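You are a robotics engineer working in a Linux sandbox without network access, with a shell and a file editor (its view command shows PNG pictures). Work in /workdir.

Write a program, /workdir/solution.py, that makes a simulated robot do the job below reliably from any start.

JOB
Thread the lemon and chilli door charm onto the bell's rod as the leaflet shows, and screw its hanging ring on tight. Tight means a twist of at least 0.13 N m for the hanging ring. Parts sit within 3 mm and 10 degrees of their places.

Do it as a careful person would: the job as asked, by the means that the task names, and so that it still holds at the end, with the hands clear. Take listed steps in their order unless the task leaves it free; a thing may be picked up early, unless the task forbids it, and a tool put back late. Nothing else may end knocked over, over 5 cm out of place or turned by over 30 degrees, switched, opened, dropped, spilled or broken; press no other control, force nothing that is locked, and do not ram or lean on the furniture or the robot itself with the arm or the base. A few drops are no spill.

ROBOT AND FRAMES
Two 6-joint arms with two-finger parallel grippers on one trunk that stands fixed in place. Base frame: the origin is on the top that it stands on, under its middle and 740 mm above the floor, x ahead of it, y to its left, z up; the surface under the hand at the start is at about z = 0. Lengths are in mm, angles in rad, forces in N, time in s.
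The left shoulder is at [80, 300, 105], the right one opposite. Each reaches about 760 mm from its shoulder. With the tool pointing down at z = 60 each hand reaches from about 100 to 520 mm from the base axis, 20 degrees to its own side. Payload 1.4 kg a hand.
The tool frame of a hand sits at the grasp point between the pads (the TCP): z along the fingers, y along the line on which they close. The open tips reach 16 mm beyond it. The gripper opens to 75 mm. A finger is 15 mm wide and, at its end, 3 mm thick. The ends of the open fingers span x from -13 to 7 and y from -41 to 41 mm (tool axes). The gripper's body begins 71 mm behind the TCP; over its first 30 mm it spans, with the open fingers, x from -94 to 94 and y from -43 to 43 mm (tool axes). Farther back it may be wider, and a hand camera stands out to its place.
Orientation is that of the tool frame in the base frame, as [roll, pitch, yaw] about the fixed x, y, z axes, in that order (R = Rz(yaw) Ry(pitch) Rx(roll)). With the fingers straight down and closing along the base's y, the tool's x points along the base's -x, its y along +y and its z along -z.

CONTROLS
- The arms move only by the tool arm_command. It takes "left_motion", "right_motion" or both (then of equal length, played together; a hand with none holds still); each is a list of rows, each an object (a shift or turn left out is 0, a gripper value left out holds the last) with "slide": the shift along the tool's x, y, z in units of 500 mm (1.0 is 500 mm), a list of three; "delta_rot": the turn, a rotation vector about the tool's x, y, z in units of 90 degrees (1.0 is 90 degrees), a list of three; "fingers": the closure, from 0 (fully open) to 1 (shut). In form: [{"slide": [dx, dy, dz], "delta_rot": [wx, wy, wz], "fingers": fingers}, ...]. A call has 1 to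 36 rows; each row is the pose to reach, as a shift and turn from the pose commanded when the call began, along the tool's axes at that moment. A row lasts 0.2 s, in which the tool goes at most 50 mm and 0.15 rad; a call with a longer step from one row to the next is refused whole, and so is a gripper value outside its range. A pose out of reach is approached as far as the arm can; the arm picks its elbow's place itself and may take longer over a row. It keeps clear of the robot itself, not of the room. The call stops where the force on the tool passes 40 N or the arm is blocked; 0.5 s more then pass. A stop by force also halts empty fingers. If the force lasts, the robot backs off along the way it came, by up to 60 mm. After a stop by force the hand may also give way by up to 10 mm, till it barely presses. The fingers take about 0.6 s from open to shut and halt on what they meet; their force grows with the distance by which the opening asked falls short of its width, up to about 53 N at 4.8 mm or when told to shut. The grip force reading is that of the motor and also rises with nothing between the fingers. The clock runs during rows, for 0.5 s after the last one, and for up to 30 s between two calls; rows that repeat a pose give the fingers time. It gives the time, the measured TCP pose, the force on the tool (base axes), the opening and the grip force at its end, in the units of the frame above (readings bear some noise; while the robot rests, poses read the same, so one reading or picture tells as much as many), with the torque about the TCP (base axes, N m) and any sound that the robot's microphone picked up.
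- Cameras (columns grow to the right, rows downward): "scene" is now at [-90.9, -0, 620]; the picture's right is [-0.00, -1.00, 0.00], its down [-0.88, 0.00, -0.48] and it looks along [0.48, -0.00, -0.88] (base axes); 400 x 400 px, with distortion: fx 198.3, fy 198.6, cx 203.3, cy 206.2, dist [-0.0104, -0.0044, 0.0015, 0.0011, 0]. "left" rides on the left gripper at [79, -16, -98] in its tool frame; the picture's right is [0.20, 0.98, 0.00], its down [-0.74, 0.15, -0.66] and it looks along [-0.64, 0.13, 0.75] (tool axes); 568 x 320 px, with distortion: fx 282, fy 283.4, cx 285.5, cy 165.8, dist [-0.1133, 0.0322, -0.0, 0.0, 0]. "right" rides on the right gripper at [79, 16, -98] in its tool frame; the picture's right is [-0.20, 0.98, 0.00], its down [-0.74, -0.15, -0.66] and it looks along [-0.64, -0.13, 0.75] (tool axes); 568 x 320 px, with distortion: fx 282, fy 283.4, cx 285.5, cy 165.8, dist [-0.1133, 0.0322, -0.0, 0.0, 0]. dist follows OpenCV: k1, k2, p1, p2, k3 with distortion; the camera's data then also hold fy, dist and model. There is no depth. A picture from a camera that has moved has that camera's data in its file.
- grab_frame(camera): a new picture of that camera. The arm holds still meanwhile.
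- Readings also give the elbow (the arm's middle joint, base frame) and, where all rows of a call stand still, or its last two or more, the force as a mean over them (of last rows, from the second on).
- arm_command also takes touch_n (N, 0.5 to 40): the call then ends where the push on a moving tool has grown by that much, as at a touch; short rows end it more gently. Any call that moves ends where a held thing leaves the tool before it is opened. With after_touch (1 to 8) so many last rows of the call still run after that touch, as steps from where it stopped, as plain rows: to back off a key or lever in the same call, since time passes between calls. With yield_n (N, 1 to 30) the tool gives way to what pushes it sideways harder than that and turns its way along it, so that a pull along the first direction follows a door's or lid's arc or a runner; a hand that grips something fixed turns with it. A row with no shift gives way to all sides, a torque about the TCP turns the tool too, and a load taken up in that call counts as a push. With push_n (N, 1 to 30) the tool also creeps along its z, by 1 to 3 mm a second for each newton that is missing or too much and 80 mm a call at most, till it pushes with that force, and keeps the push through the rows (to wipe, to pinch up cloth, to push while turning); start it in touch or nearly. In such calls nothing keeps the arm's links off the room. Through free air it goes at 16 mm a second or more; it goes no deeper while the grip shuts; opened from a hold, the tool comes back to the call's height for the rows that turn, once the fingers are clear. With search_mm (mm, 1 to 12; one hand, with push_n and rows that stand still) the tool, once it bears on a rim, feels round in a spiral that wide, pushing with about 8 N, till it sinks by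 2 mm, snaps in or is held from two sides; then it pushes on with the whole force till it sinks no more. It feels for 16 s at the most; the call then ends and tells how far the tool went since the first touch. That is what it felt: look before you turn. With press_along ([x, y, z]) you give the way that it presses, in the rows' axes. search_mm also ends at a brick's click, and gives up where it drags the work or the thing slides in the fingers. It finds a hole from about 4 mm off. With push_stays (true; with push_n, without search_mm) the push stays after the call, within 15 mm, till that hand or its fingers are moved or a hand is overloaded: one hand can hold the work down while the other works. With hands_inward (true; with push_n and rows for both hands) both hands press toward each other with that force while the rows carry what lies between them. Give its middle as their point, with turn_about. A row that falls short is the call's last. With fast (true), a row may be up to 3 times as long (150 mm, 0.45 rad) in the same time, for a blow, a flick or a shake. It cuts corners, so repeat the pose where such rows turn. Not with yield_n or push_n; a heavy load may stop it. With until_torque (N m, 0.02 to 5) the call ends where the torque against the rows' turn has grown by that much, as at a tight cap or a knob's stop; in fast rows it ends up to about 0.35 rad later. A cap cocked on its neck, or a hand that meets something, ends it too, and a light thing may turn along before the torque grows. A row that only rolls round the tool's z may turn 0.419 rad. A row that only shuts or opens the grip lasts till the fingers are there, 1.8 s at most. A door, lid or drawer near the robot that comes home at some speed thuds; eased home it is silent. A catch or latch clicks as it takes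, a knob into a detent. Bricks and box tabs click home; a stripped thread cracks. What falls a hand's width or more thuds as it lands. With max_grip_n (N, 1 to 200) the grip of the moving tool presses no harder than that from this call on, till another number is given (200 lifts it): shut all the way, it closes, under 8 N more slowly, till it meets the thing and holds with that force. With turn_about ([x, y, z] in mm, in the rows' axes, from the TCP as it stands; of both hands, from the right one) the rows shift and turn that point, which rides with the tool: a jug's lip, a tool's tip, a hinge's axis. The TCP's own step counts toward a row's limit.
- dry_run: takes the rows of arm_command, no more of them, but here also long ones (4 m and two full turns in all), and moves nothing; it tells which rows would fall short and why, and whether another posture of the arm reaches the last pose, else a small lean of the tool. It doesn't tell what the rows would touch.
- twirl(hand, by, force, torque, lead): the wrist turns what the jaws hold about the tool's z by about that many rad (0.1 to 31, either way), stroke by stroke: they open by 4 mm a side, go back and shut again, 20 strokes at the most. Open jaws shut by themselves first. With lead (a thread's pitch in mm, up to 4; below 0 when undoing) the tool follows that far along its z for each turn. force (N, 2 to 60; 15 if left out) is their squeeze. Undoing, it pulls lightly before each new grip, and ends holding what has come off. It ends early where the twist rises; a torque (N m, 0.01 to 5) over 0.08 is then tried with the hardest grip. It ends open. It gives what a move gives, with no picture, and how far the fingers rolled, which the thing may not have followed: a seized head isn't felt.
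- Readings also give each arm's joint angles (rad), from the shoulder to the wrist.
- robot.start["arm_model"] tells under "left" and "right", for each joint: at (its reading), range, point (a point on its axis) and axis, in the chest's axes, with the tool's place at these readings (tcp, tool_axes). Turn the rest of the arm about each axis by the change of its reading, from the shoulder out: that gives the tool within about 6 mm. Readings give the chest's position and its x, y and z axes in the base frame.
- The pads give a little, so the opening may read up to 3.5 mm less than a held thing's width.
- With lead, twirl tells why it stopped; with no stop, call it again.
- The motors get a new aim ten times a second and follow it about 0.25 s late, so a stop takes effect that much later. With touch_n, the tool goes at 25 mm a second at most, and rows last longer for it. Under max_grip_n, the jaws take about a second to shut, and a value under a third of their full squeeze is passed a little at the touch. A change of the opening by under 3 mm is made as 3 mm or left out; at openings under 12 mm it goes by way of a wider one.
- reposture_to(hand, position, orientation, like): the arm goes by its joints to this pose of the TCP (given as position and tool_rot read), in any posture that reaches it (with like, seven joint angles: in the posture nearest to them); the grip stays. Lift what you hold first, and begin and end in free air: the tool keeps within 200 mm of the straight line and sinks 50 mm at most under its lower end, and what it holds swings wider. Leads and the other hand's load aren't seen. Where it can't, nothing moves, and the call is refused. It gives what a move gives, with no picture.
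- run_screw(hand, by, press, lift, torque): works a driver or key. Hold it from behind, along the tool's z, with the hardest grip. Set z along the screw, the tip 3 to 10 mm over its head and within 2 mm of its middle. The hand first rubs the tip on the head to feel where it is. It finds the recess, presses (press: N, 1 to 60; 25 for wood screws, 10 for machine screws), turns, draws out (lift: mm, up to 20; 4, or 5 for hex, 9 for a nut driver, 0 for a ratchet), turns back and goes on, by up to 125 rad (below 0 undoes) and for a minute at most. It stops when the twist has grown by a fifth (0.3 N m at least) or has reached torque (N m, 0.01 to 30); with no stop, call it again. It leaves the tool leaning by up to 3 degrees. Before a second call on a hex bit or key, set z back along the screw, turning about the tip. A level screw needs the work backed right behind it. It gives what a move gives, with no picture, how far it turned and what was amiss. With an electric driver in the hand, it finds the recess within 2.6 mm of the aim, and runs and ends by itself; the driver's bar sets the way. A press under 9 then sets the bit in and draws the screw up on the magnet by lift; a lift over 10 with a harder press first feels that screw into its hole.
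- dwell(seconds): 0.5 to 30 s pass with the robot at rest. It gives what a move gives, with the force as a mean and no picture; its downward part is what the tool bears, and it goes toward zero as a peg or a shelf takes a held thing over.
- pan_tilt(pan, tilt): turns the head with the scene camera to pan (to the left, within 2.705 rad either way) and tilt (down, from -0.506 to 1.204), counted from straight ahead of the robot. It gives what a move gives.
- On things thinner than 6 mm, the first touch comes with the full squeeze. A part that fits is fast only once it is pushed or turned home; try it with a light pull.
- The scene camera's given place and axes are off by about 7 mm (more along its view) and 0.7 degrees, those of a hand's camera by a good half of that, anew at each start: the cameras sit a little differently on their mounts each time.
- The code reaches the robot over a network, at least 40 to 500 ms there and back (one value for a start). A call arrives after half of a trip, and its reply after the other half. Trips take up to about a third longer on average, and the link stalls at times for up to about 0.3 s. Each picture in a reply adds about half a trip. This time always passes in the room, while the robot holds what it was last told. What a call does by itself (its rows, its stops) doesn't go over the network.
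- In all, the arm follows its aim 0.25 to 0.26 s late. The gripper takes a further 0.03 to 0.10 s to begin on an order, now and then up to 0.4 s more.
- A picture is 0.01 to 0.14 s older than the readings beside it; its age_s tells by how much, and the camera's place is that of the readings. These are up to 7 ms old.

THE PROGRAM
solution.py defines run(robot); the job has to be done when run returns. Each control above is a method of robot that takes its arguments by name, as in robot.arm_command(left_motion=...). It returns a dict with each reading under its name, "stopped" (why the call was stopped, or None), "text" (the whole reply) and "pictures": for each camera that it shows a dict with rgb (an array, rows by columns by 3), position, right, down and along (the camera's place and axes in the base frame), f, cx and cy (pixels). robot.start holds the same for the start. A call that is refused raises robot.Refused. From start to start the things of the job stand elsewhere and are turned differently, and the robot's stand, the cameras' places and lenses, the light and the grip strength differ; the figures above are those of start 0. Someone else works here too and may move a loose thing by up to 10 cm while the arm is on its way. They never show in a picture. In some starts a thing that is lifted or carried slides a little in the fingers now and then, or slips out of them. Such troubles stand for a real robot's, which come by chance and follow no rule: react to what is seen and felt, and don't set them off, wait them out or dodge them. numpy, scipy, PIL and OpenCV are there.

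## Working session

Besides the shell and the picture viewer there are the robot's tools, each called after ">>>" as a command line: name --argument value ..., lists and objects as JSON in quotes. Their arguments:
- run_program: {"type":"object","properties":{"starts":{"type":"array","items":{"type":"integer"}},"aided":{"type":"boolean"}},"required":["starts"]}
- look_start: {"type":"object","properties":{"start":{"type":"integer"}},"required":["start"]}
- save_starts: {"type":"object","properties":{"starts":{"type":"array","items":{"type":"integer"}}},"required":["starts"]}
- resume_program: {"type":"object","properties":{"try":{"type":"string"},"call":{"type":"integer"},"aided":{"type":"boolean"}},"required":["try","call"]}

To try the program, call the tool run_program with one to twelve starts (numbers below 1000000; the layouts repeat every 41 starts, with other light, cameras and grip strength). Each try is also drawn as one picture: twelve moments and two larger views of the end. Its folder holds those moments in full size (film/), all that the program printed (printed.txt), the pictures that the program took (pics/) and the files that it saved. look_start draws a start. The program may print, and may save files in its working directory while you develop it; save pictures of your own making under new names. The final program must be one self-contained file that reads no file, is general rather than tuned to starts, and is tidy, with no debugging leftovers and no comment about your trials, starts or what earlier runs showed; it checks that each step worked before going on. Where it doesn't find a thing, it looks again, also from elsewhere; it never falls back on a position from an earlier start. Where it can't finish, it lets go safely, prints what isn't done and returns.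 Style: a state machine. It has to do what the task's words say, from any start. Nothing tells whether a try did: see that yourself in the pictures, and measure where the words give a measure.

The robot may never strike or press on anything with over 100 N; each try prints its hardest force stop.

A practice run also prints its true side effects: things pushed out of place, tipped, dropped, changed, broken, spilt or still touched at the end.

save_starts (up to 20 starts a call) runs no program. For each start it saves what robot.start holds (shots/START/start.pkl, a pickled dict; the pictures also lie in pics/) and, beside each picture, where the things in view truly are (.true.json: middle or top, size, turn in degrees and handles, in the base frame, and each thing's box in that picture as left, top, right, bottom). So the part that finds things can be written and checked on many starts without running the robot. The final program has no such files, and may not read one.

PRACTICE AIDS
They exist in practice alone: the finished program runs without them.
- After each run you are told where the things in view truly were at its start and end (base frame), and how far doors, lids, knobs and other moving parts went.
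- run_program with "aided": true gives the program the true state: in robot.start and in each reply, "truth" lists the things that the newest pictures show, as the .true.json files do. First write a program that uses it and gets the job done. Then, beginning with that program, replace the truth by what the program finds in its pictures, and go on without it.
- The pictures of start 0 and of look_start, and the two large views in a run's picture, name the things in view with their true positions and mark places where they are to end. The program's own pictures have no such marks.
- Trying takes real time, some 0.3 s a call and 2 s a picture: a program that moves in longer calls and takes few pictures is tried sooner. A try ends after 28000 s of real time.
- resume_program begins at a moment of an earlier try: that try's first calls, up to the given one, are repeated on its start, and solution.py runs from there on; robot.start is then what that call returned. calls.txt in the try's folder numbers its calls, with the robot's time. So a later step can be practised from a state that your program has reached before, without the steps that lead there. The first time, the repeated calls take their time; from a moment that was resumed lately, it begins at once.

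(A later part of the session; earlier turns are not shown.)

```bash
cd /workdir; cat src/30_shapes.py src/40_vision.py
```

```text
# ------------------------------------------------------------------------------ colours
# Each function tells from 0 to 1 how well white-balanced pixels match a material.

def tints(rgb):
    """Log ratios of red and of blue to green, and the brightness (the table's is about 1)."""
    logs = np.log(rgb + 0.03)
    return logs[..., 0] - logs[..., 1], logs[..., 2] - logs[..., 1], rgb[..., 1]


def yellow(rgb):
    r, b, _ = tints(rgb)
    return ramp(b, -0.45, -0.75) * ramp(r, 0.30, 0.20) * ramp(r, -0.25, -0.12)


def brass(rgb):
    r, b, _ = tints(rgb)
    return ramp(b + r, -0.22, -0.42) * ramp(r, 0.02, 0.10) * ramp(r, 0.65, 0.5)


def wood(rgb):
    r, b, _ = tints(rgb)
    return ramp(r, 0.09, 0.18) * ramp(r, 0.8, 0.6) * ramp(b + r, -0.5, -0.3) * ramp(b, 0.05, -0.05)


def red(rgb):
    r, b, _ = tints(rgb)
    return ramp(r + b, 0.25, 0.5) * ramp(r, 0.3, 0.5)


def green(rgb):
    r, b, _ = tints(rgb)
    return ramp(r, -0.12, -0.3) * ramp(b, -0.1, -0.3)


def steel(rgb):
    r, b, _ = tints(rgb)
    return ramp(b - r, -0.05, 0.1)


def shade(rgb):
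    return ramp(rgb[..., 1], 0.6, 0.3)


def pitch_dark(rgb):
    return ramp(rgb[..., 1], 0.2, 0.08)


def black(rgb):
    r, b, v = tints(rgb)
    return ramp(v, 0.55, 0.38) * ramp(np.abs(r), 0.22, 0.12) * ramp(b, -0.2, -0.08)


# ------------------------------------------------------------------------------ shapes

class Shape:
    """A union of convex pieces of one colour; each piece is given by its corners.

    A flat mark on a surface is seen only from the side that it is facing.
    """

    def __init__(self, colour, pieces, facing=None):
        self.colour, self.corners, self.facing = colour, np.vstack(pieces), facing
        ends = np.cumsum([len(piece) for piece in pieces])
        self.pieces = np.split(np.arange(ends[-1]), ends[:-1])


def box(low, high):
    return np.array(list(itertools.product(*zip(low, high))), float)


def slab(half, top, bevel=0.7):
    return np.vstack([box([*-half, bevel], [*half, top - bevel]),
                      box([*(bevel - half), 0], [*(half - bevel), top])])


def hoop(middle, normal, radius, count=24):
    across = turned(swing(Z, normal), X) if normal[2] > -0.999 else X
    spokes = turned(rot(unit(normal), np.arange(count) * 2 * np.pi / count), across)
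    return np.asarray(middle, float) + radius * spokes


def lathe(*profile, count=32):
    """A convex solid of revolution about z from (radius, z) pairs."""
    return np.vstack([hoop(z * Z, Z, radius, count) for radius, z in profile])


def tube(spine):
    """Convex pieces along a spine of (x, y, z, radius) rows."""
    spine = np.array(spine, float)
    ahead = unit(np.gradient(spine[:, :3], axis=0))
    hoops = [hoop(row[:3], way, row[3], 16) for row, way in zip(spine, ahead)]
    return [np.vstack(pair) for pair in zip(hoops, hoops[1:])]


def mouths(colour, radius, half):
    """The two dark ends of a hole along z."""
    return [Shape(colour, [hoop(half * end, Z, radius)], end) for end in (Z, -Z)]


def balls_along(a, b, radius, count):
    return np.c_[np.linspace(a, b, count), np.full(count, radius)]


def moved_balls(T, balls):
    middles = mapped(T, balls[:, :3])
    return np.concatenate([middles, np.broadcast_to(balls[:, 3:], middles.shape[:-1] + (1,))], -1)


# ------------------------------------------------------------------------------ the things
# Block, board, tray and leaflet have their origin on the table and y away from the robot.

BLOCK_HALF, BLOCK_TOP = np.array([65.0, 65.0]), 20.0
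BOARD_HALF, BOARD_TOP = np.array([85.0, 80.0]), 10.0
TRAY_HALF, TRAY_FLOOR, TRAY_RIM = np.array([85.0, 120.0]), 4.0, 12.0
BELL_TOP, ROD_TOP = 60.0, 208.0
BLOCK = [Shape(wood, [slab(BLOCK_HALF, BLOCK_TOP), lathe((37, BLOCK_TOP), (37, 28))])]
BOARD = [Shape(wood, [slab(BOARD_HALF, BOARD_TOP)])]
TRAY = [Shape(steel, [np.vstack([hoop([*(corner * (TRAY_HALF - 12)), z], Z, radius)
                                 for corner in itertools.product((1, -1), (1, -1))
                                 for z, radius in [(0, 9), (11, 12)]])])]
PEG_BALLS = np.array([[x, y, z, 3.5] for x, y in [(-40, 35), (45, 35), (0, -45)]
                      for z in (15, 21)])
BELL_BALLS = np.vstack([[[0, 0, 28, 28], [0, 0, 43, 20]],
                        np.c_[hoop(20 * Z, Z, 30, 16), np.full(16, 9)]])
ROD_BALLS = balls_along(BELL_TOP * Z, (ROD_TOP - 3) * Z, 3.5, 28)

# The card leans back.  Its print, as cells of little (+) and much (#) ink, identifies it.
LEAFLET_SIZE, LEAFLET_FOOT, LEAFLET_LEAN = np.array([420.0, 297.0]), -96.0, 30.5 * DEG
LEAFLET_CARD = pose(rot(X, -LEAFLET_LEAN), LEAFLET_FOOT * Y)
LEAFLET_PRINT = """
    .++.+.+++.+.....++++......................
    .++++++++.+.++++++#+......................
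    .+.......+.....##+.....+#+.....++#......+.
    ...............++......+.........+........
    ............#+......##......#+......++....
    ............#+.....+##......#.......#+....
    ....+.......+.......+.......#.......#+....
    ....##......##......++......#+......##....
    .+.....+++.....++#.....+.#.....++.........
    .+...............+............++..........
    ....#+......#+......++.......+............
    ...+##......##......##......+#............
    ....#+......#+......++....................
    ....#+......#+......++.....+#++...........
    .....................+++.+###++...........
    ..........#+.................+##+.........
    .........###+.............+.########+.....
    ..........##.............############.....
    ..........##.............###########......
    ..........##................######........
    ..........+...................++..........""".split()


def rod_shapes(bare_from):
    return [Shape(brass, [lathe((2.5, bare_from), (2.5, ROD_TOP - 3), (1, ROD_TOP), count=16)])]


# A part has its origin in the middle of its hole, and the hole along z.
#   shapes, mouths: what is seen of it      balls: what it fills
#   core: balls that touch its outline from whatever side it is seen, the fattest first
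#   half: half the hole's length            rests: its poses when it lies on a flat top
#   round: whether it looks the same when spun about its hole or turned end for end
@dataclass(eq=False)
class Kind:
    name: str
    shapes: list
    mouths: list
    balls: np.ndarray
    core: np.ndarray
    half: float
    rests: np.ndarray
    round: bool


POD = np.array([[-30.8, 2.7, 0, 4.2], [-27.8, 2.6, 0, 7.2], [-20.8, 1.7, 0, 8.4],
                [-10.8, 0.8, 0, 8.2], [1.2, 0.3, 0, 8.4], [11.2, 0.7, 0, 8.0],
                [21.2, 1.9, 0, 7.0], [31.2, 3.8, 0, 5.2], [41.2, 6.4, 0, 3.1],
                [52.4, 10.2, 0, 0.7]])
STEM = np.array([[-31.5, 2.2, 0, 2.9], [-38, 3.8, 0, 2.0], [-44.5, 9.5, 0, 1.7]])
EYE = np.array([[12.1 * np.sin(a), 0, 20.8 + 12.1 * np.cos(a), 2.8]
                for a in np.arange(-1, 26) * 15 * DEG])


def resting(*tilts_and_heights):
    return np.array([pose(rot(X, tilt * DEG), height * Z) for tilt, height in tilts_and_heights])


def chilli(name, colour):
    pod = [np.clip(piece, [-99, -99, -7], [99, 99, 7]) for piece in tube(POD)]
    balls = np.vstack([POD, STEM, (POD[2:-1] + POD[3:]) / 2])
    balls[:, 3] = np.clip(balls[:, 3], 2, 7.5)
    return Kind(name, [Shape(colour, pod), Shape(green, tube(STEM))], [], balls,
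                POD[[4, 1, 2, 3, 5, 6, 7, 8, 9]], 7.0, resting((0, 7), (180, 7)), False)


BEAD = Kind("coal bead", [Shape(black, [lathe((6, -8), (11.5, -4), (11.5, 4), (6, 8))])],
            mouths(pitch_dark, 3.7, 7.2), np.c_[hoop(0 * Z, Z, 4.5, 6), np.full(6, 7.7)],
            np.array([[0, 0, 0, 10.3]]), 8.0, resting((0, 8), (45, 10.5), (90, 11.3)), True)
LEMON = Kind("lemon", [Shape(yellow, [lathe(*[(22.65 * np.cos(a) ** 0.85, 25.7 * np.sin(a))
                                              for a in np.linspace(-1.38, 1.38, 17)])])],
             mouths(shade, 3.7, 23.8), balls_along(-3 * Z, 3 * Z, 22.5, 2),
             np.array([[0, 0, 0, 22.6]]), 25.0, resting((0, 25), (50, 24), (90, 22.4)), True)
GREEN, RED = chilli("green chilli", green), chilli("red chilli", red)
RING = Kind("hanging ring", [Shape(brass, [lathe((7.45, -6.5), (7.45, 7.2))] + tube(EYE)[1:-1])],
            [], np.vstack([[[0, 0, 0, 8]], EYE[1:-2:2]]), np.vstack([[[0, 0, 0, 7.2]], EYE[1:-2:2]]),
            6.5, resting((100, 8.4), (78, 8.6), (120, 14)), False)
KINDS = [LEMON, RED, GREEN, RING, BEAD]

# The leaflet's steps: the part, the height at which its middle comes to rest on the rod, and for
# a chilli its turn about the rod, as the leaflet's view from above shows it.
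Step = namedtuple("Step", "kind seat yaw")
STEPS = [Step(BEAD, 68.0, None), Step(LEMON, 101.0, None), Step(GREEN, 133.0, 1 * DEG),
         Step(RED, 147.0, 170 * DEG), Step(GREEN, 161.0, 15.5 * DEG),
         Step(RED, 175.0, 186.5 * DEG), Step(GREEN, 189.0, -7 * DEG), Step(RING, 205.5, None)]
RING_DRAG = -3 * DEG                  # how far the ring takes the top chilli along as it seats
TIGHT_NM = 0.13
FLIP, HALF_TURN = pose(rot(X, np.pi)), pose(rot(Z, np.pi))


def look_alikes(kind, count):
    """Turns of a part that change nothing; count is the number of spins for a round one."""
    if not kind.round:
        return np.array([np.eye(4), HALF_TURN][:1 + (kind is RING)])
    spins = pose(rot(Z, np.arange(count) * 2 * np.pi / count))
    return np.concatenate([spins, spins @ FLIP])


class Part:
    def __init__(self, kind, T, score=0.0):
        self.kind, self.pose, self.score = kind, T, score

    def balls(self):
        return moved_balls(self.pose, self.kind.balls)


# ------------------------------------------------------------------------------ the hands

def finger_pieces(width):
    """The convex pieces of both fingers' ends in the tool frame, as the own camera sees them."""
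    sections = [(14.8, -5.3, 6.55, 0.0, 2.9, 2.9), (-10.6, -28.4, 5.95, 0.85, 7.8, 3.1),
                (-57.2, -71.0, 5.2, 5.2, 28.0, 11.2)]
    pieces = []
    for side in (1, -1):
        cuts = [[[x, side * (width / 2 + y), z]
                 for x, y in [(far, inner), (near, inner), (near, outer), (far, far_outer)]]
                for z, far, near, inner, outer, far_outer in sections]
        pieces += [np.vstack(pair) for pair in zip(cuts, cuts[1:])]
    return pieces


def hand_pieces(width):
    """Convex pieces that take in all of the hand that can show in a picture."""
    roots = [np.vstack([box([-75, side * (width / 2 + 5), -72], [9, side * (width / 2 + 18), -57]),
                        box([-20, side * (width / 2 + 5), -72], [9, side * (width / 2 + 31), -54])])
             for side in (1, -1)]
    return finger_pieces(width) + roots + [box([-85, -48, -90], [12, 48, -70])]


def finger_balls():
    """Balls that fill a finger whose inner face is at y = 0."""
    rows = []
    for z, radius in [(14.5, 1.5), (10, 2), (5, 2.5), (-1, 3.2), (-8, 4), (-17, 5.5), (-28, 8),
                      (-42, 11.5), (-58, 16)]:
        far = np.interp(z, [-46, -41, -30, -15.5, 16], [-99, -80, -55, -36, -4.5]) + 0.7 * radius
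        near = 7 - 0.7 * radius
        count = int((near - far) / max(1.7 * radius, 4.5)) + 2
        rows.append(balls_along([far, radius, z], [near, radius, z], radius, count))
    return np.vstack(rows)


FINGER_BALLS = finger_balls()


def hand_balls(side, width):
    finger = FINGER_BALLS + [0, width / 2, 0, 0]
    rail = [[x, y, -81, 17] for x in (-85, -58, -30, -3) for y in (-30, 0, 30)]
    motor = [[-44, 0, z, 33] for z in (-112, -135)]
    stalk = balls_along([-10, -5 * side, -130], [70, -15 * side, -110], 8, 7)
    return np.vstack([finger, finger * [1, -1, 1, 1], rail, motor, stalk,
                      [[86, -17.4 * side, -106, 17]]])
# ------------------------------------------------------------------------------ pictures

def white_balance(picture):
    """Channel gains that make the table in a camera's picture grey."""
    rgb = picture["rgb"].reshape(-1, 3) / 140.0
    r, b, v = tints(rgb)
    plain = (np.abs(r) < 0.3) & (np.abs(b) < 0.3) & (v > np.median(v)) & (v < 1.7)
    return np.exp(-np.array([np.median(r[plain]), 0, np.median(b[plain])]))


class View:
    """A picture, with the pose of its camera and the spread of that pose's error."""

    SPREAD = np.repeat([0.9, 0.25 * DEG], 3)           # of a calibrated hand's camera

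    def __init__(self, picture, camera, gains):
        self.pose, self.spread = camera, self.SPREAD
        self.focal = np.array([picture["f"], picture["fy"]])
        self.middle = np.array([picture["cx"], picture["cy"]])
        self.lens = np.array(picture["dist"], float)
        image = cv2.GaussianBlur(picture["rgb"].astype(np.float32), (0, 0), 0.6) * gains
        self.image = (image / np.percentile(image[..., 1], 75)).astype(np.float32)
        self.size = np.array(image.shape[1::-1])
        self.hidden = np.zeros(image.shape[:2], np.uint8)

    def pin(self):
        """Take this camera's pose as exact: what is fitted is then placed relative to it."""
        self.spread = np.full(6, 1e-5)
        return self

    def flat(self, points):
        """Pinhole coordinates of points."""
        seen = (points - place(self.pose)) @ axes(self.pose)
        return seen[..., :2] / np.maximum(seen[..., 2:], 3)

    def pixels(self, points):
        k1, k2, p1, p2, k3 = self.lens
        xy = np.clip(self.flat(points), -4, 4)
        x, y = xy[..., 0], xy[..., 1]
        r = np.minimum(x * x + y * y, 2.2)
        bent = xy * (1 + r * (k1 + r * (k2 + r * k3)))[..., None]
        bent += np.stack([2 * p1 * x * y + p2 * (r + 2 * x * x),
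                          p1 * (r + 2 * y * y) + 2 * p2 * x * y], -1)
        return bent * self.focal + self.middle

    def rays(self, pixels):
        matrix = np.c_[np.diag([*self.focal, 0])[:, :2], [*self.middle, 1]]
        xy = cv2.undistortPoints(np.reshape(pixels, (-1, 1, 2)).astype(float), matrix, self.lens)
        return unit(np.c_[xy[:, 0], np.ones(len(xy))]) @ axes(self.pose).T

    def on_level(self, pixels, z):
        """Where the pixels' rays meet the level z; far away if they point above the horizon."""
        rays, eye = self.rays(pixels), place(self.pose)
        return eye + rays * ((eye[2] - z) / np.maximum(-rays[:, 2:], 1e-3))

    def scale(self, point):
        """Pixels per mm at a point."""
        return self.focal[0] / np.maximum(dot(point - place(self.pose), self.pose[:3, 2]), 3)

    def pick(self, image, pixels):
        at = np.clip(np.rint(pixels).astype(int), 0, self.size - 1)
        return image[at[..., 1], at[..., 0]]

    def shows(self, pixels, border=3):
        inside = np.all((pixels > border) & (pixels < self.size - 1 - border), axis=-1)
        return inside & (self.pick(self.hidden, pixels) == 0)

    def cover(self, pieces, margin=0):
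        """A mask of convex pieces, given by their corners, grown by a margin in pixels."""
        mask = np.zeros_like(self.hidden)
        for corners in pieces:
            hull = cv2.convexHull(self.flat(corners).astype(np.float32), returnPoints=False)[:, 0]
            rim = np.linspace(corners[hull], corners[np.roll(hull, -1)], 4, endpoint=False)
            polygon = self.pixels(rim.transpose(1, 0, 2).reshape(-1, 3))
            cv2.fillPoly(mask, [np.rint(polygon * 8).astype(np.int32)], 1, shift=3)
        return grown(mask, margin)

    def cover_balls(self, balls):
        mask = np.zeros_like(self.hidden)
        ahead = (balls[:, :3] - place(self.pose)) @ self.pose[:3, 2] > balls[:, 3] + 10
        balls = balls[ahead & (norm(self.flat(balls[:, :3])) < 1.5)]
        radii = balls[:, 3] * self.scale(balls[:, :3]) * np.hypot(1, norm(self.flat(balls[:, :3])))
        for pixel, radius in zip(self.pixels(balls[:, :3]), radii):
            cv2.circle(mask, tuple(int(v) for v in np.rint(pixel)), int(radius + 1.5), 1, -1)
        return mask

    def silhouette(self, shapes, T, margin=0):
        return self.cover([mapped(T, shape.corners[piece])
                           for shape in shapes for piece in shape.pieces], margin)

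    def outline(self, shape, T):
        """Evenly spaced points on the visible outline of a shape, their pixels and normals."""
        corners = mapped(T, shape.corners)
        if shape.facing is not None:
            if unit(place(self.pose) - corners[0]) @ axes(T) @ shape.facing < 0.45:
                return corners[:0], None, None
        flat = self.flat(corners) * self.focal
        hulls = [piece[cv2.convexHull(flat[piece].astype(np.float32), returnPoints=False)[:, 0]]
                 for piece in shape.pieces]
        a, b = np.concatenate(hulls), np.concatenate([np.roll(hull, -1) for hull in hulls])
        length = np.clip(norm(flat[b] - flat[a]), 1e-9, 900)
        way = unit(flat[b] - flat[a])
        outward, ends = np.c_[way[:, 1], -way[:, 0]], np.cumsum(length)
        marks = np.arange(0.7, ends[-1], 2.5)
        edge = np.searchsorted(ends, marks)
        share = ((ends[edge] - marks) / length[edge])[:, None]
        points = corners[a[edge]] * share + corners[b[edge]] * (1 - share)
        pixels = self.pixels(points)
        keep = self.shows(pixels)
        if len(hulls) > 1:
            probe = self.flat(points) * self.focal + 0.7 * outward[edge]
            beyond = probe @ outward.T - dot(flat[a], outward)
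            firsts = np.cumsum([0] + [len(hull) for hull in hulls[:-1]])
            keep &= np.maximum.reduceat(beyond, firsts, axis=1).min(axis=1) > 0
        along = unit(self.pixels(points + 0.01 * unit(corners[b] - corners[a])[edge]) - pixels)
        return points[keep], pixels[keep], np.c_[along[:, 1], -along[:, 0]][keep]

    def edges(self, pixels, normals, colour, reach):
        """For each outline pixel, the way along its normal to where the colour ends, and how
        clear that edge is (0 to 1)."""
        steps = np.arange(-reach - 2.5, reach + 2.6, 0.5)
        line = pixels[:, None] + normals[:, None] * steps[:, None]
        seen = cv2.remap(self.image, line.astype(np.float32), None, cv2.INTER_LINEAR,
                         borderMode=cv2.BORDER_REPLICATE)
        like, change = colour(seen), norm(seen[:, 6:-2] - seen[:, 2:-6])
        before, here, after = change[:, :-2], change[:, 1:-1], change[:, 2:]
        contrast = here / (norm(seen[:, 5:-5]) + 0.3)
        clear = ramp(contrast, 0.03, 0.16) * ((here >= before) & (here > after))
        clear *= np.maximum(like[:, :-10], like[:, 2:-8]) * self.shows(line[:, 5:-5], 1)
        clear *= 1 - 0.7 * like[:, 10:]
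        best = np.argmax(clear * (1 + contrast) / (1 + (steps[5:-5] / reach) ** 2), axis=1)
        at = np.arange(len(pixels)), best
        bend = np.minimum(before[at] - 2 * here[at] + after[at], -1e-6)
        between = np.clip((before[at] - after[at]) / (2 * bend), -1, 1)
        return steps[5:-5][best] + 0.5 * between, clear[at]

    def pull(self, points, normals):
        """How far each point's pixel goes along its normal for a mm along x, y and z."""
        moves = self.pixels(points[:, None] + 0.01 * np.eye(3)) - self.pixels(points)[:, None]
        return dot(moves, normals[:, None]) / 0.01


def grown(mask, margin):
    kernel = cv2.getStructuringElement(cv2.MORPH_ELLIPSE, (2 * abs(margin) + 1,) * 2)
    return cv2.dilate(mask, kernel) if margin >= 0 else cv2.erode(mask, kernel)


# ------------------------------------------------------------------------------ outline fit

class Body:
    """Shapes at a guessed pose, with that guess's spread (shifts, then turns) along given axes."""

    def __init__(self, shapes, guess, spread, along=np.eye(3)):
        self.shapes, self.guess, self.pose = shapes, guess, guess
        spread = np.repeat(spread, 3) if len(spread) == 2 else np.array(spread, float)
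        frame = block_diag(along, along)
        self.prior = frame / spread ** 2 @ frame.T
        self.support = 0.0            # share of the visible outline that lies on edges
        self.closeness = 0.0          # the same, counting only the nearest misses
        self.matched = 0              # outline points that lie on edges, in each view
        self.information = None       # what the edges alone tell about the pose


def fit(bodies, views, reaches=(10, 7, 5, 3, 2, 2)):
    """Move the bodies, and the cameras within their spread, till outlines lie on edges.

    Earlier bodies hide later ones.  Each has one more unknown: by how many pixels blur swells
    its outline.  The cameras' fitted poses are returned; the views keep theirs.
    """
    cameras, first = [view.pose for view in views], 7 * len(bodies)
    masks = [view.hidden for view in views]
    swell = np.zeros(len(bodies))
    prior = block_diag(*[block_diag(body.prior, 0.25 ** -2) for body in bodies],
                       *[np.diag(view.spread ** -2.0) for view in views])
    for reach in reaches:
        away = np.concatenate(
            [np.r_[step_between(b.guess, b.pose), s] for b, s in zip(bodies, swell)]
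            + [step_between(camera, view.pose) for camera, view in zip(cameras, views)])
        blocks = []
        for i, body in enumerate(bodies):
            body.matched, close, total = np.zeros(len(views)), 0, 1
            for (k, view), shape in itertools.product(enumerate(views), body.shapes):
                points, pixels, normals = view.outline(shape, body.pose)
                if len(points) == 0:
                    continue
                miss, clear = view.edges(pixels, normals, shape.colour, reach)
                miss, pull = miss - swell[i], view.pull(points, normals)
                rows = np.zeros((len(points), len(prior)))
                rows[:, 7 * i:7 * i + 7] = np.c_[
                    pull, np.cross(points - place(body.pose), pull), np.ones(len(points))]
                rows[:, first + 6 * k:first + 6 * k + 6] = -np.c_[
                    pull, np.cross(points - place(view.pose), pull)]
                blocks.append((rows, miss, clear))
                body.matched[k] += np.sum(ramp(clear, 0.1, 0.4) * ramp(np.abs(miss), 1.6, 0.8))
                close += np.sum(ramp(clear, 0.1, 0.4) / (1 + (miss / 0.5) ** 2))
                total += len(points)
            body.support, body.closeness = body.matched.sum() / total, close / total
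            if body is not bodies[-1]:
                for view in views:
                    view.hidden = view.hidden | view.silhouette(body.shapes, body.pose, 2)
        for view, mask in zip(views, masks):
            view.hidden = mask
        if not blocks:
            break
        rows, miss, clear = (np.concatenate(column) for column in zip(*blocks))
        step = np.zeros(len(prior))
        for width in (0.7 * reach, 0.45 * reach, 0.3 * reach):
            weight = clear / (1 + ((miss - rows @ step) / width) ** 2) ** 2 / max(1, width) ** 2
            normal = (rows.T * weight) @ rows
            step = np.linalg.solve(normal + prior, rows.T @ (weight * miss) - prior @ away)
        swell += step[6:first:7]
        for i, body in enumerate(bodies):
            own = slice(7 * i, 7 * i + 6)
            body.pose, body.information = nudged(body.pose, step[own]), normal[own, own]
        for view, own in zip(views, step[first:].reshape(-1, 6)):
            view.pose = nudged(view.pose, own)
    fitted = [view.pose for view in views]
    for view, camera in zip(views, cameras):
        view.pose = camera
    return fitted
```

```bash
cd /workdir; cat src/50_room.py src/60_rig.py
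```

```text
# ------------------------------------------------------------------------------ free space

SAFE_HEIGHT = 55.0                   # with the travel margin, this clears all that lies about
TRAVEL_MARGIN = 12.0
TABLE_SPOTS = np.stack(grid(np.arange(-60, 640, 40.0), np.arange(-640, 641, 40.0), [0.0]), axis=1)


def on_table(points, margin=0):
    x, y = points[..., 0], points[..., 1]
    return (x > margin - 120) & (x < 680 - margin) & (np.abs(y) < 680 - margin)


def arm_balls(arm, q, width=None, carried=None):
    """Balls (n, m, 4) that fill an arm and its hand in the postures q (n, 6).

    Opening and load are the present ones, unless a width and carried balls are given.
    """
    links = arm.true_links(q)
    if width is None and arm.load is not None:
        carried = moved_balls(arm.grasp, arm.load.kind.balls)
    hand = hand_balls(arm.side, arm.width if width is None else width)
    if carried is not None:
        hand = np.vstack([hand, carried])
    p = arm.point
    limbs = [(1, balls_along(0.7 * p[1] + 0.3 * p[2], p[2], 44, 5)),
             (2, balls_along(p[2], p[3], 40, 7)), (3, balls_along(p[3], p[4], 37, 3)),
             (4, balls_along(p[4], arm.wrist, 37, 2)[1:])]
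    return np.concatenate([moved_balls(links[:, j], balls) for j, balls in limbs]
                          + [moved_balls(links[:, 5] @ arm.flange, hand)], axis=1)


def slab_gap(T, half, top, points):
    """Distance of points from a slab that lies on the table."""
    local = mapped(inverse(T), points)
    beyond = np.concatenate([np.abs(local[..., :2]) - half, local[..., 2:] - top], axis=-1)
    return norm(np.maximum(beyond, 0)) + np.minimum(beyond.max(axis=-1), 0)


def ball_gap(balls, others):
    """The least gap between each set of balls (n, m, 4) and the other balls (k, 4)."""
    gaps = np.full(len(balls), 999.0)
    for i, own in enumerate(balls):
        low, high = own[:, :3].min(axis=0) - 110, own[:, :3].max(axis=0) + 110
        near = others[np.all((others[:, :3] > low) & (others[:, :3] < high), axis=1)]
        if len(near):
            gaps[i] = np.min(cdist(own[:, :3], near[:, :3]) - own[:, 3:] - near[:, 3])
    return gaps


class Room:
    """Where the things stand, and how far a posture keeps from them."""

    def __init__(self, arms):
        self.arms = arms
        self.block = self.rod = self.board = self.tray = self.leaflet = None
        self.loose = []               # parts that lie about
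        self.threaded = []            # parts on the rod, from the bottom up
        self.seen = np.zeros(len(TABLE_SPOTS), bool)

    def other(self, arm):
        return self.arms[arm is self.arms[0]]

    def forget(self, part):
        """Drop a part from the list; the table round it has to be looked at anew."""
        self.loose = [other for other in self.loose if other is not part]
        self.seen &= norm(TABLE_SPOTS - place(part.pose)) > 160

    def leaflet_gap(self, points):
        x, y, z = np.moveaxis(mapped(inverse(self.leaflet), points), -1, 0)
        face = z * np.sin(LEAFLET_LEAN) - (y - LEAFLET_FOOT) * np.cos(LEAFLET_LEAN)
        return np.maximum.reduce([face, np.abs(x) - LEAFLET_SIZE[0] / 2, z - 265])

    def floor(self, point):
        """The height of what lies under a point."""
        tops = [(self.block, BLOCK_HALF, BLOCK_TOP), (self.board, BOARD_HALF, BOARD_TOP),
                (self.tray, TRAY_HALF, TRAY_FLOOR)]
        return max([0.0] + [top for T, half, top in tops
                            if T is not None and slab_gap(T, half, 999, point) < 0])

    def gap(self, balls, floor=0.0, skip=()):
        """The least gap between each set of balls and the things, but for those to skip."""
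        points = balls[..., :3]
        x, y, z = np.moveaxis(points, -1, 0)
        gaps = [z - floor, 610 - x, x + 200, 650 - np.abs(y), np.hypot(x + 15, y) - 50,
                self.leaflet_gap(points) - 6, slab_gap(self.block, BLOCK_HALF, BLOCK_TOP, points)]
        others = [moved_balls(self.block, BELL_BALLS)]
        for arm in self.arms:
            foot = pose(p=arm.point[0] * [1, 1, 0])
            gaps += [slab_gap(foot, np.array([38, 102]), 22, points),
                     slab_gap(foot, np.array([42, 48]), 70, points)]
        if self.board is not None:
            gaps.append(slab_gap(self.board, BOARD_HALF, BOARD_TOP, points))
            others.append(moved_balls(self.board, PEG_BALLS))
        if self.tray is not None:
            hollow = -slab_gap(self.tray, TRAY_HALF - 8, 999, points)
            gaps += [slab_gap(self.tray, TRAY_HALF, TRAY_FLOOR, points),
                     np.maximum(slab_gap(self.tray, TRAY_HALF, TRAY_RIM, points), hollow)]
        if "rod" not in skip:
            others.append(moved_balls(self.rod, ROD_BALLS))
        others += [part.balls() for part in self.loose + self.threaded if part not in skip]
        solid = (np.minimum.reduce(gaps) - balls[..., 3]).min(axis=-1)
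        return np.minimum(solid, ball_gap(balls, np.vstack(others)))

    def own_gap(self, arm, balls):
        """How far an arm's hand keeps from its own shoulder and upper arm."""
        shoulder = balls_along(arm.point[0], arm.point[1], 55, 2)
        upper_arm = norm(balls[:, 15:, None, :3] - balls[:, None, :4, :3]) - balls[:, 15:, 3:] - 40
        return np.minimum(ball_gap(balls[:, 12:], shoulder), upper_arm.min(axis=(1, 2)))

    def clearance(self, arm, q):
        """How far the arm keeps from everything when it travels through the postures q."""
        balls, other = arm_balls(arm, q), self.other(arm)
        gap = np.minimum(self.gap(balls, SAFE_HEIGHT), self.own_gap(arm, balls))
        gap = np.minimum(gap, ball_gap(balls, arm_balls(other, other.q[None])[0]) - 5)
        return np.where(arm.leeway(q) > 0.015, gap, -999)

    def spare(self, arm, q, width, skip, carried=None):
        """The room to spare in close work, beyond a margin that grows away from the fingertips."""
        balls = arm_balls(arm, q, width, carried)
        tips = mapped(arm.tool(q), 12 * Z)[:, None]
        balls[..., 3] += np.clip(0.06 * (norm(balls[..., :3] - tips) - width / 2), 0.4, 10)
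        return np.minimum(self.gap(balls, 0, skip), self.own_gap(arm, balls))

    def on_rod(self, height, yaw):
        """Poses on the rod; the yaw counts from the block's x axis."""
        return pose(axes(self.block) @ rot(Z, yaw), mapped(self.rod, np.multiply.outer(height, Z)))

    def yaw_of(self, T):
        return wrap(heading(T[:3, 0]) - heading(self.block[:3, 0]))

    def open_spots(self, part, radius, unseen=False):
        """Points on the table that were seen empty, with that much room round them."""
        spots = TABLE_SPOTS[(self.seen | unseen) & on_table(TABLE_SPOTS, 140)]
        balls = np.c_[spots + 3 * Z, np.full(len(spots), radius)][:, None]
        return spots[self.gap(balls, -999, [part]) > 0]

    def route(self, arm, start, goal, rng):
        """Postures between which straight joint moves lead freely from start to goal."""
        nodes = np.vstack([start, goal])
        needs = np.minimum(self.clearance(arm, nodes) - 1.5, TRAVEL_MARGIN)

        def is_free(i, j):
            way = joint_line(arm, nodes[i], nodes[j], 12, 0.07)
            from_ends = (np.abs(way[:, None] - nodes[:2]) * JOINT_LEVER).sum(axis=-1)
            need = np.minimum(TRAVEL_MARGIN, (needs + 0.1 * from_ends).min(axis=1))
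            return all(np.all(self.clearance(arm, way[k::4]) > need[k::4])
                       for k in range(min(4, len(way))))

        if is_free(0, 1):
            return nodes
        for count in (150, 500):
            nodes = np.vstack([nodes[:2], self.waypoints(arm, start, goal, count, rng)])
            cost = norm((nodes[:, None] - nodes) * JOINT_LEVER) + 40
            cost[0, 1] = cost[1, 0] = 0
            passed = set()
            for _ in range(2 * count):
                before = dijkstra(cost, indices=1, return_predecessors=True)[1]
                if before[0] < 0:
                    break
                path = [0]
                while path[-1] != 1:
                    path.append(before[path[-1]])
                for i, j in zip(path, path[1:]):
                    if (i, j) not in passed and not is_free(i, j):
                        cost[i, j] = cost[j, i] = 0
                        break
                    passed.add((i, j))
                else:
                    return nodes[path]
        raise Setback(f"no free way for the {arm.name} arm")

    def waypoints(self, arm, start, goal, count, rng):
        ends = np.array([start, goal])
        share = rng.uniform(0, 1, (count, 1))
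        a, b = place(arm.tool(ends))
        p = a + share * (b - a) + rng.normal(0, 70, (count, 3))
        p[:, 2] = rng.uniform(90, 330, count)
        azimuth = heading(p - arm.point[0]) + rng.uniform(-1.2, 1.2, count)
        q = np.vstack([arm.solve(pose(tool_axes(azimuth, rng.uniform(0, 1.4, count)), p)),
                       ends[rng.integers(2, size=count // 2)]
                       + rng.normal(0, 0.2, (count // 2, 6))])
        q = q[arm.leeway(q) > 0.03]
        return q[self.clearance(arm, q) > TRAVEL_MARGIN + 3]


JOINT_LEVER = np.array([400, 400, 300, 220, 180, 120])       # mm of travel for a rad, roughly


def step_count(A, B, mm, rad):
    step = step_between(A, B)
    return int(max(norm(step[:3]) / mm, norm(step[3:]) / rad)) + 1


def straight_line(A, B, mm, rad):
    """Poses from A (left out) to B in steps no longer than given."""
    count = step_count(A, B, mm, rad)
    return nudged(A, np.arange(1, count + 1)[:, None] / count * step_between(A, B))


def joint_line(arm, a, b, mm, rad):
    """Postures from a (left out) to b, in steps of the tool no longer than about those given."""
    rough = arm.reading(np.linspace(a, b, 9))
    steps = step_between(rough[:-1], rough[1:])
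    count = int(8 * max(norm(steps[:, :3]).max() / mm, norm(steps[:, 3:]).max() / rad)) + 1
    return np.linspace(a, b, count + 1)[1:]
# ------------------------------------------------------------------------------ moving and looking

# A fading shake at the end of a move frees the joints from their friction.
SETTLING = np.array([(1 - k / 10) * np.array([np.cos(2.1 * k), np.sin(2.1 * k),
                                              np.cos(1.6 * k + 1)]) for k in range(1, 11)])
GRIP_N = 25


class Rig:
    """The robot's controls, in terms of true poses and free paths."""

    def __init__(self, robot):
        self.robot = robot
        self.arms = [Arm("left", robot.start), Arm("right", robot.start)]
        self.room = Room(self.arms)
        self.gains = {name: white_balance(picture)
                      for name, picture in robot.start["pictures"].items()}
        self.rng = np.random.default_rng(0)
        self.stop = None              # why the last call ended early

    def command(self, arm, rows, **options):
        """One call for one arm.  Returns whether it ran to its end."""
        try:
            reply = self.robot.arm_command(**{arm.name + "_motion": rows}, **options)
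        except self.robot.Refused as refusal:
            raise Setback(f"a move was refused: {refusal}") from refusal
        for each in self.arms:
            each.note(reply)
        short = [key for key in reply if "out of reach" in key]
        self.stop = reply["stopped"] or (short[0] if short else None)
        if self.stop:
            arm.aim = arm.read
        return not self.stop

    def play(self, arm, q, shake=0.0, **options):
        """Go through the postures q, a row for each; shake is the settling's size in mm."""
        poses = arm.reading(np.atleast_2d(q))
        if np.any(shake):
            poses = np.concatenate([poses, shifted(poses[-1], shake * SETTLING)])
        for part in np.array_split(poses, len(poses) // 31 + 1):
            steps = inverse(arm.aim) @ part
            rows = [{"slide": list(shift / 500), "delta_rot": list(turn / (np.pi / 2))}
                    for shift, turn in zip(place(steps), rotvec(axes(steps)))]
            if not self.command(arm, rows, **options):
                return False
            arm.aim = part[-1]
        if np.min(shake) >= 1:
            arm.aim = nudged(arm.aim, 0.5 * step_between(arm.aim, arm.read))
        return True

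    def aimed_at(self, arm):
        """The true pose that the last command stands for."""
        return arm.tool(arm.angles(arm.aim))

    def glide(self, arm, *goals, mm=12.0, rad=0.06, shake=0.0, **options):
        """Move the tool in straight lines.  Returns whether it got to the last goal."""
        corners = [self.aimed_at(arm), *goals]
        q = arm.solve(np.concatenate([straight_line(a, b, mm, rad)
                                      for a, b in zip(corners, corners[1:])]))
        if arm.leeway(q).min() < -0.02:
            raise Setback(f"a straight move is out of the {arm.name} arm's reach")
        return self.play(arm, q, shake, **options)

    def withdraw(self, arm):
        """Take a hand out of close quarters, by the way that was noted when it went in."""
        if arm.way_out and not self.glide(arm, *arm.way_out, mm=8):
            del arm.way_out[:-1]
            raise Setback(f"the {arm.name} arm was stopped: {self.stop}")
        arm.way_out = []

    def travel(self, arm, goal, shake=1.5):
        """Go to a posture along a free path."""
        self.withdraw(arm)
        nodes = self.room.route(arm, arm.angles(arm.aim), goal, self.rng)
        way = np.vstack([joint_line(arm, a, b, 28, 0.1) for a, b in zip(nodes, nodes[1:])])
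        if not self.play(arm, way, shake):
            raise Setback(f"the {arm.name} arm was stopped: {self.stop}")

    def set_opening(self, arm, width):
        closure = float(np.clip(1 - width / FULL_OPENING, 0, 1))
        self.command(arm, [{"fingers": closure}])

    def grip(self, arm, force=GRIP_N):
        self.command(arm, [{"fingers": 1.0}], max_grip_n=force)

    def park(self, arm):
        """Put the arm out to its side, clear of the other arm and of the scene camera's view."""
        azimuth = 50 * DEG * arm.side
        p = arm.point[0] * [1, 1, 0] + turned(rot(Z, azimuth), [250, 0, 170])
        goal = arm.solve(pose(tool_axes(azimuth, 25 * DEG), p))
        if np.abs(goal - arm.q).max() > 0.05:
            self.travel(arm, goal, shake=0)

    def look(self, arm):
        picture = self.robot.grab_frame(camera=arm.name)["pictures"][arm.name]
        view = View(picture, arm.tool() @ arm.lens, self.gains[arm.name])
        hand = [mapped(arm.tool(), piece) for piece in hand_pieces(arm.width)]
        view.hidden = view.cover(hand, 3)
        return view

    def look_from_head(self):
        picture = self.robot.grab_frame(camera="scene")["pictures"]["scene"]
        return View(picture, camera_pose(picture), self.gains["scene"])

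    def turn_head(self, pan, tilt):
        self.robot.pan_tilt(pan=pan, tilt=tilt)

    def viewpoints(self, arm, target, distances, tilts, below=(10, 22), aside=12, count=600):
        """Random postures in which the hand's camera sees a point beyond the fingertips.

        The ranges give its distance, the tool's tilt, and how many degrees the point lies below
        the camera's axis and to its side.
        """
        uniform = self.rng.uniform
        azimuth = heading(target - arm.point[0]) + uniform(-1.9, 1.9, count)
        R = tool_axes(azimuth, uniform(*tilts, count) * DEG)
        sight = unit(np.c_[np.tan(uniform(-aside, aside, count) * DEG),
                           -np.tan(uniform(*below, count) * DEG), np.ones(count)])
        in_tool = mapped(arm.lens, sight * uniform(*distances, (count, 1)))
        q = arm.solve(pose(R, target - turned(R, in_tool)))
        return q[arm.leeway(q) > 0.05]

    def first_free(self, arm, q, merit, busy=None):
        """Of the postures q, the best that keeps clear of everything and of any busy balls."""
        for group in np.array_split(q[np.argsort(-merit)], len(q) // 20 + 1):
            if len(group):
                free = self.room.clearance(arm, group) > TRAVEL_MARGIN + 3
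                if free.any() and busy is not None:
                    free &= ball_gap(arm_balls(arm, group), busy) > TRAVEL_MARGIN + 8
                if free.any():
                    return group[np.argmax(free)]
        return None
```

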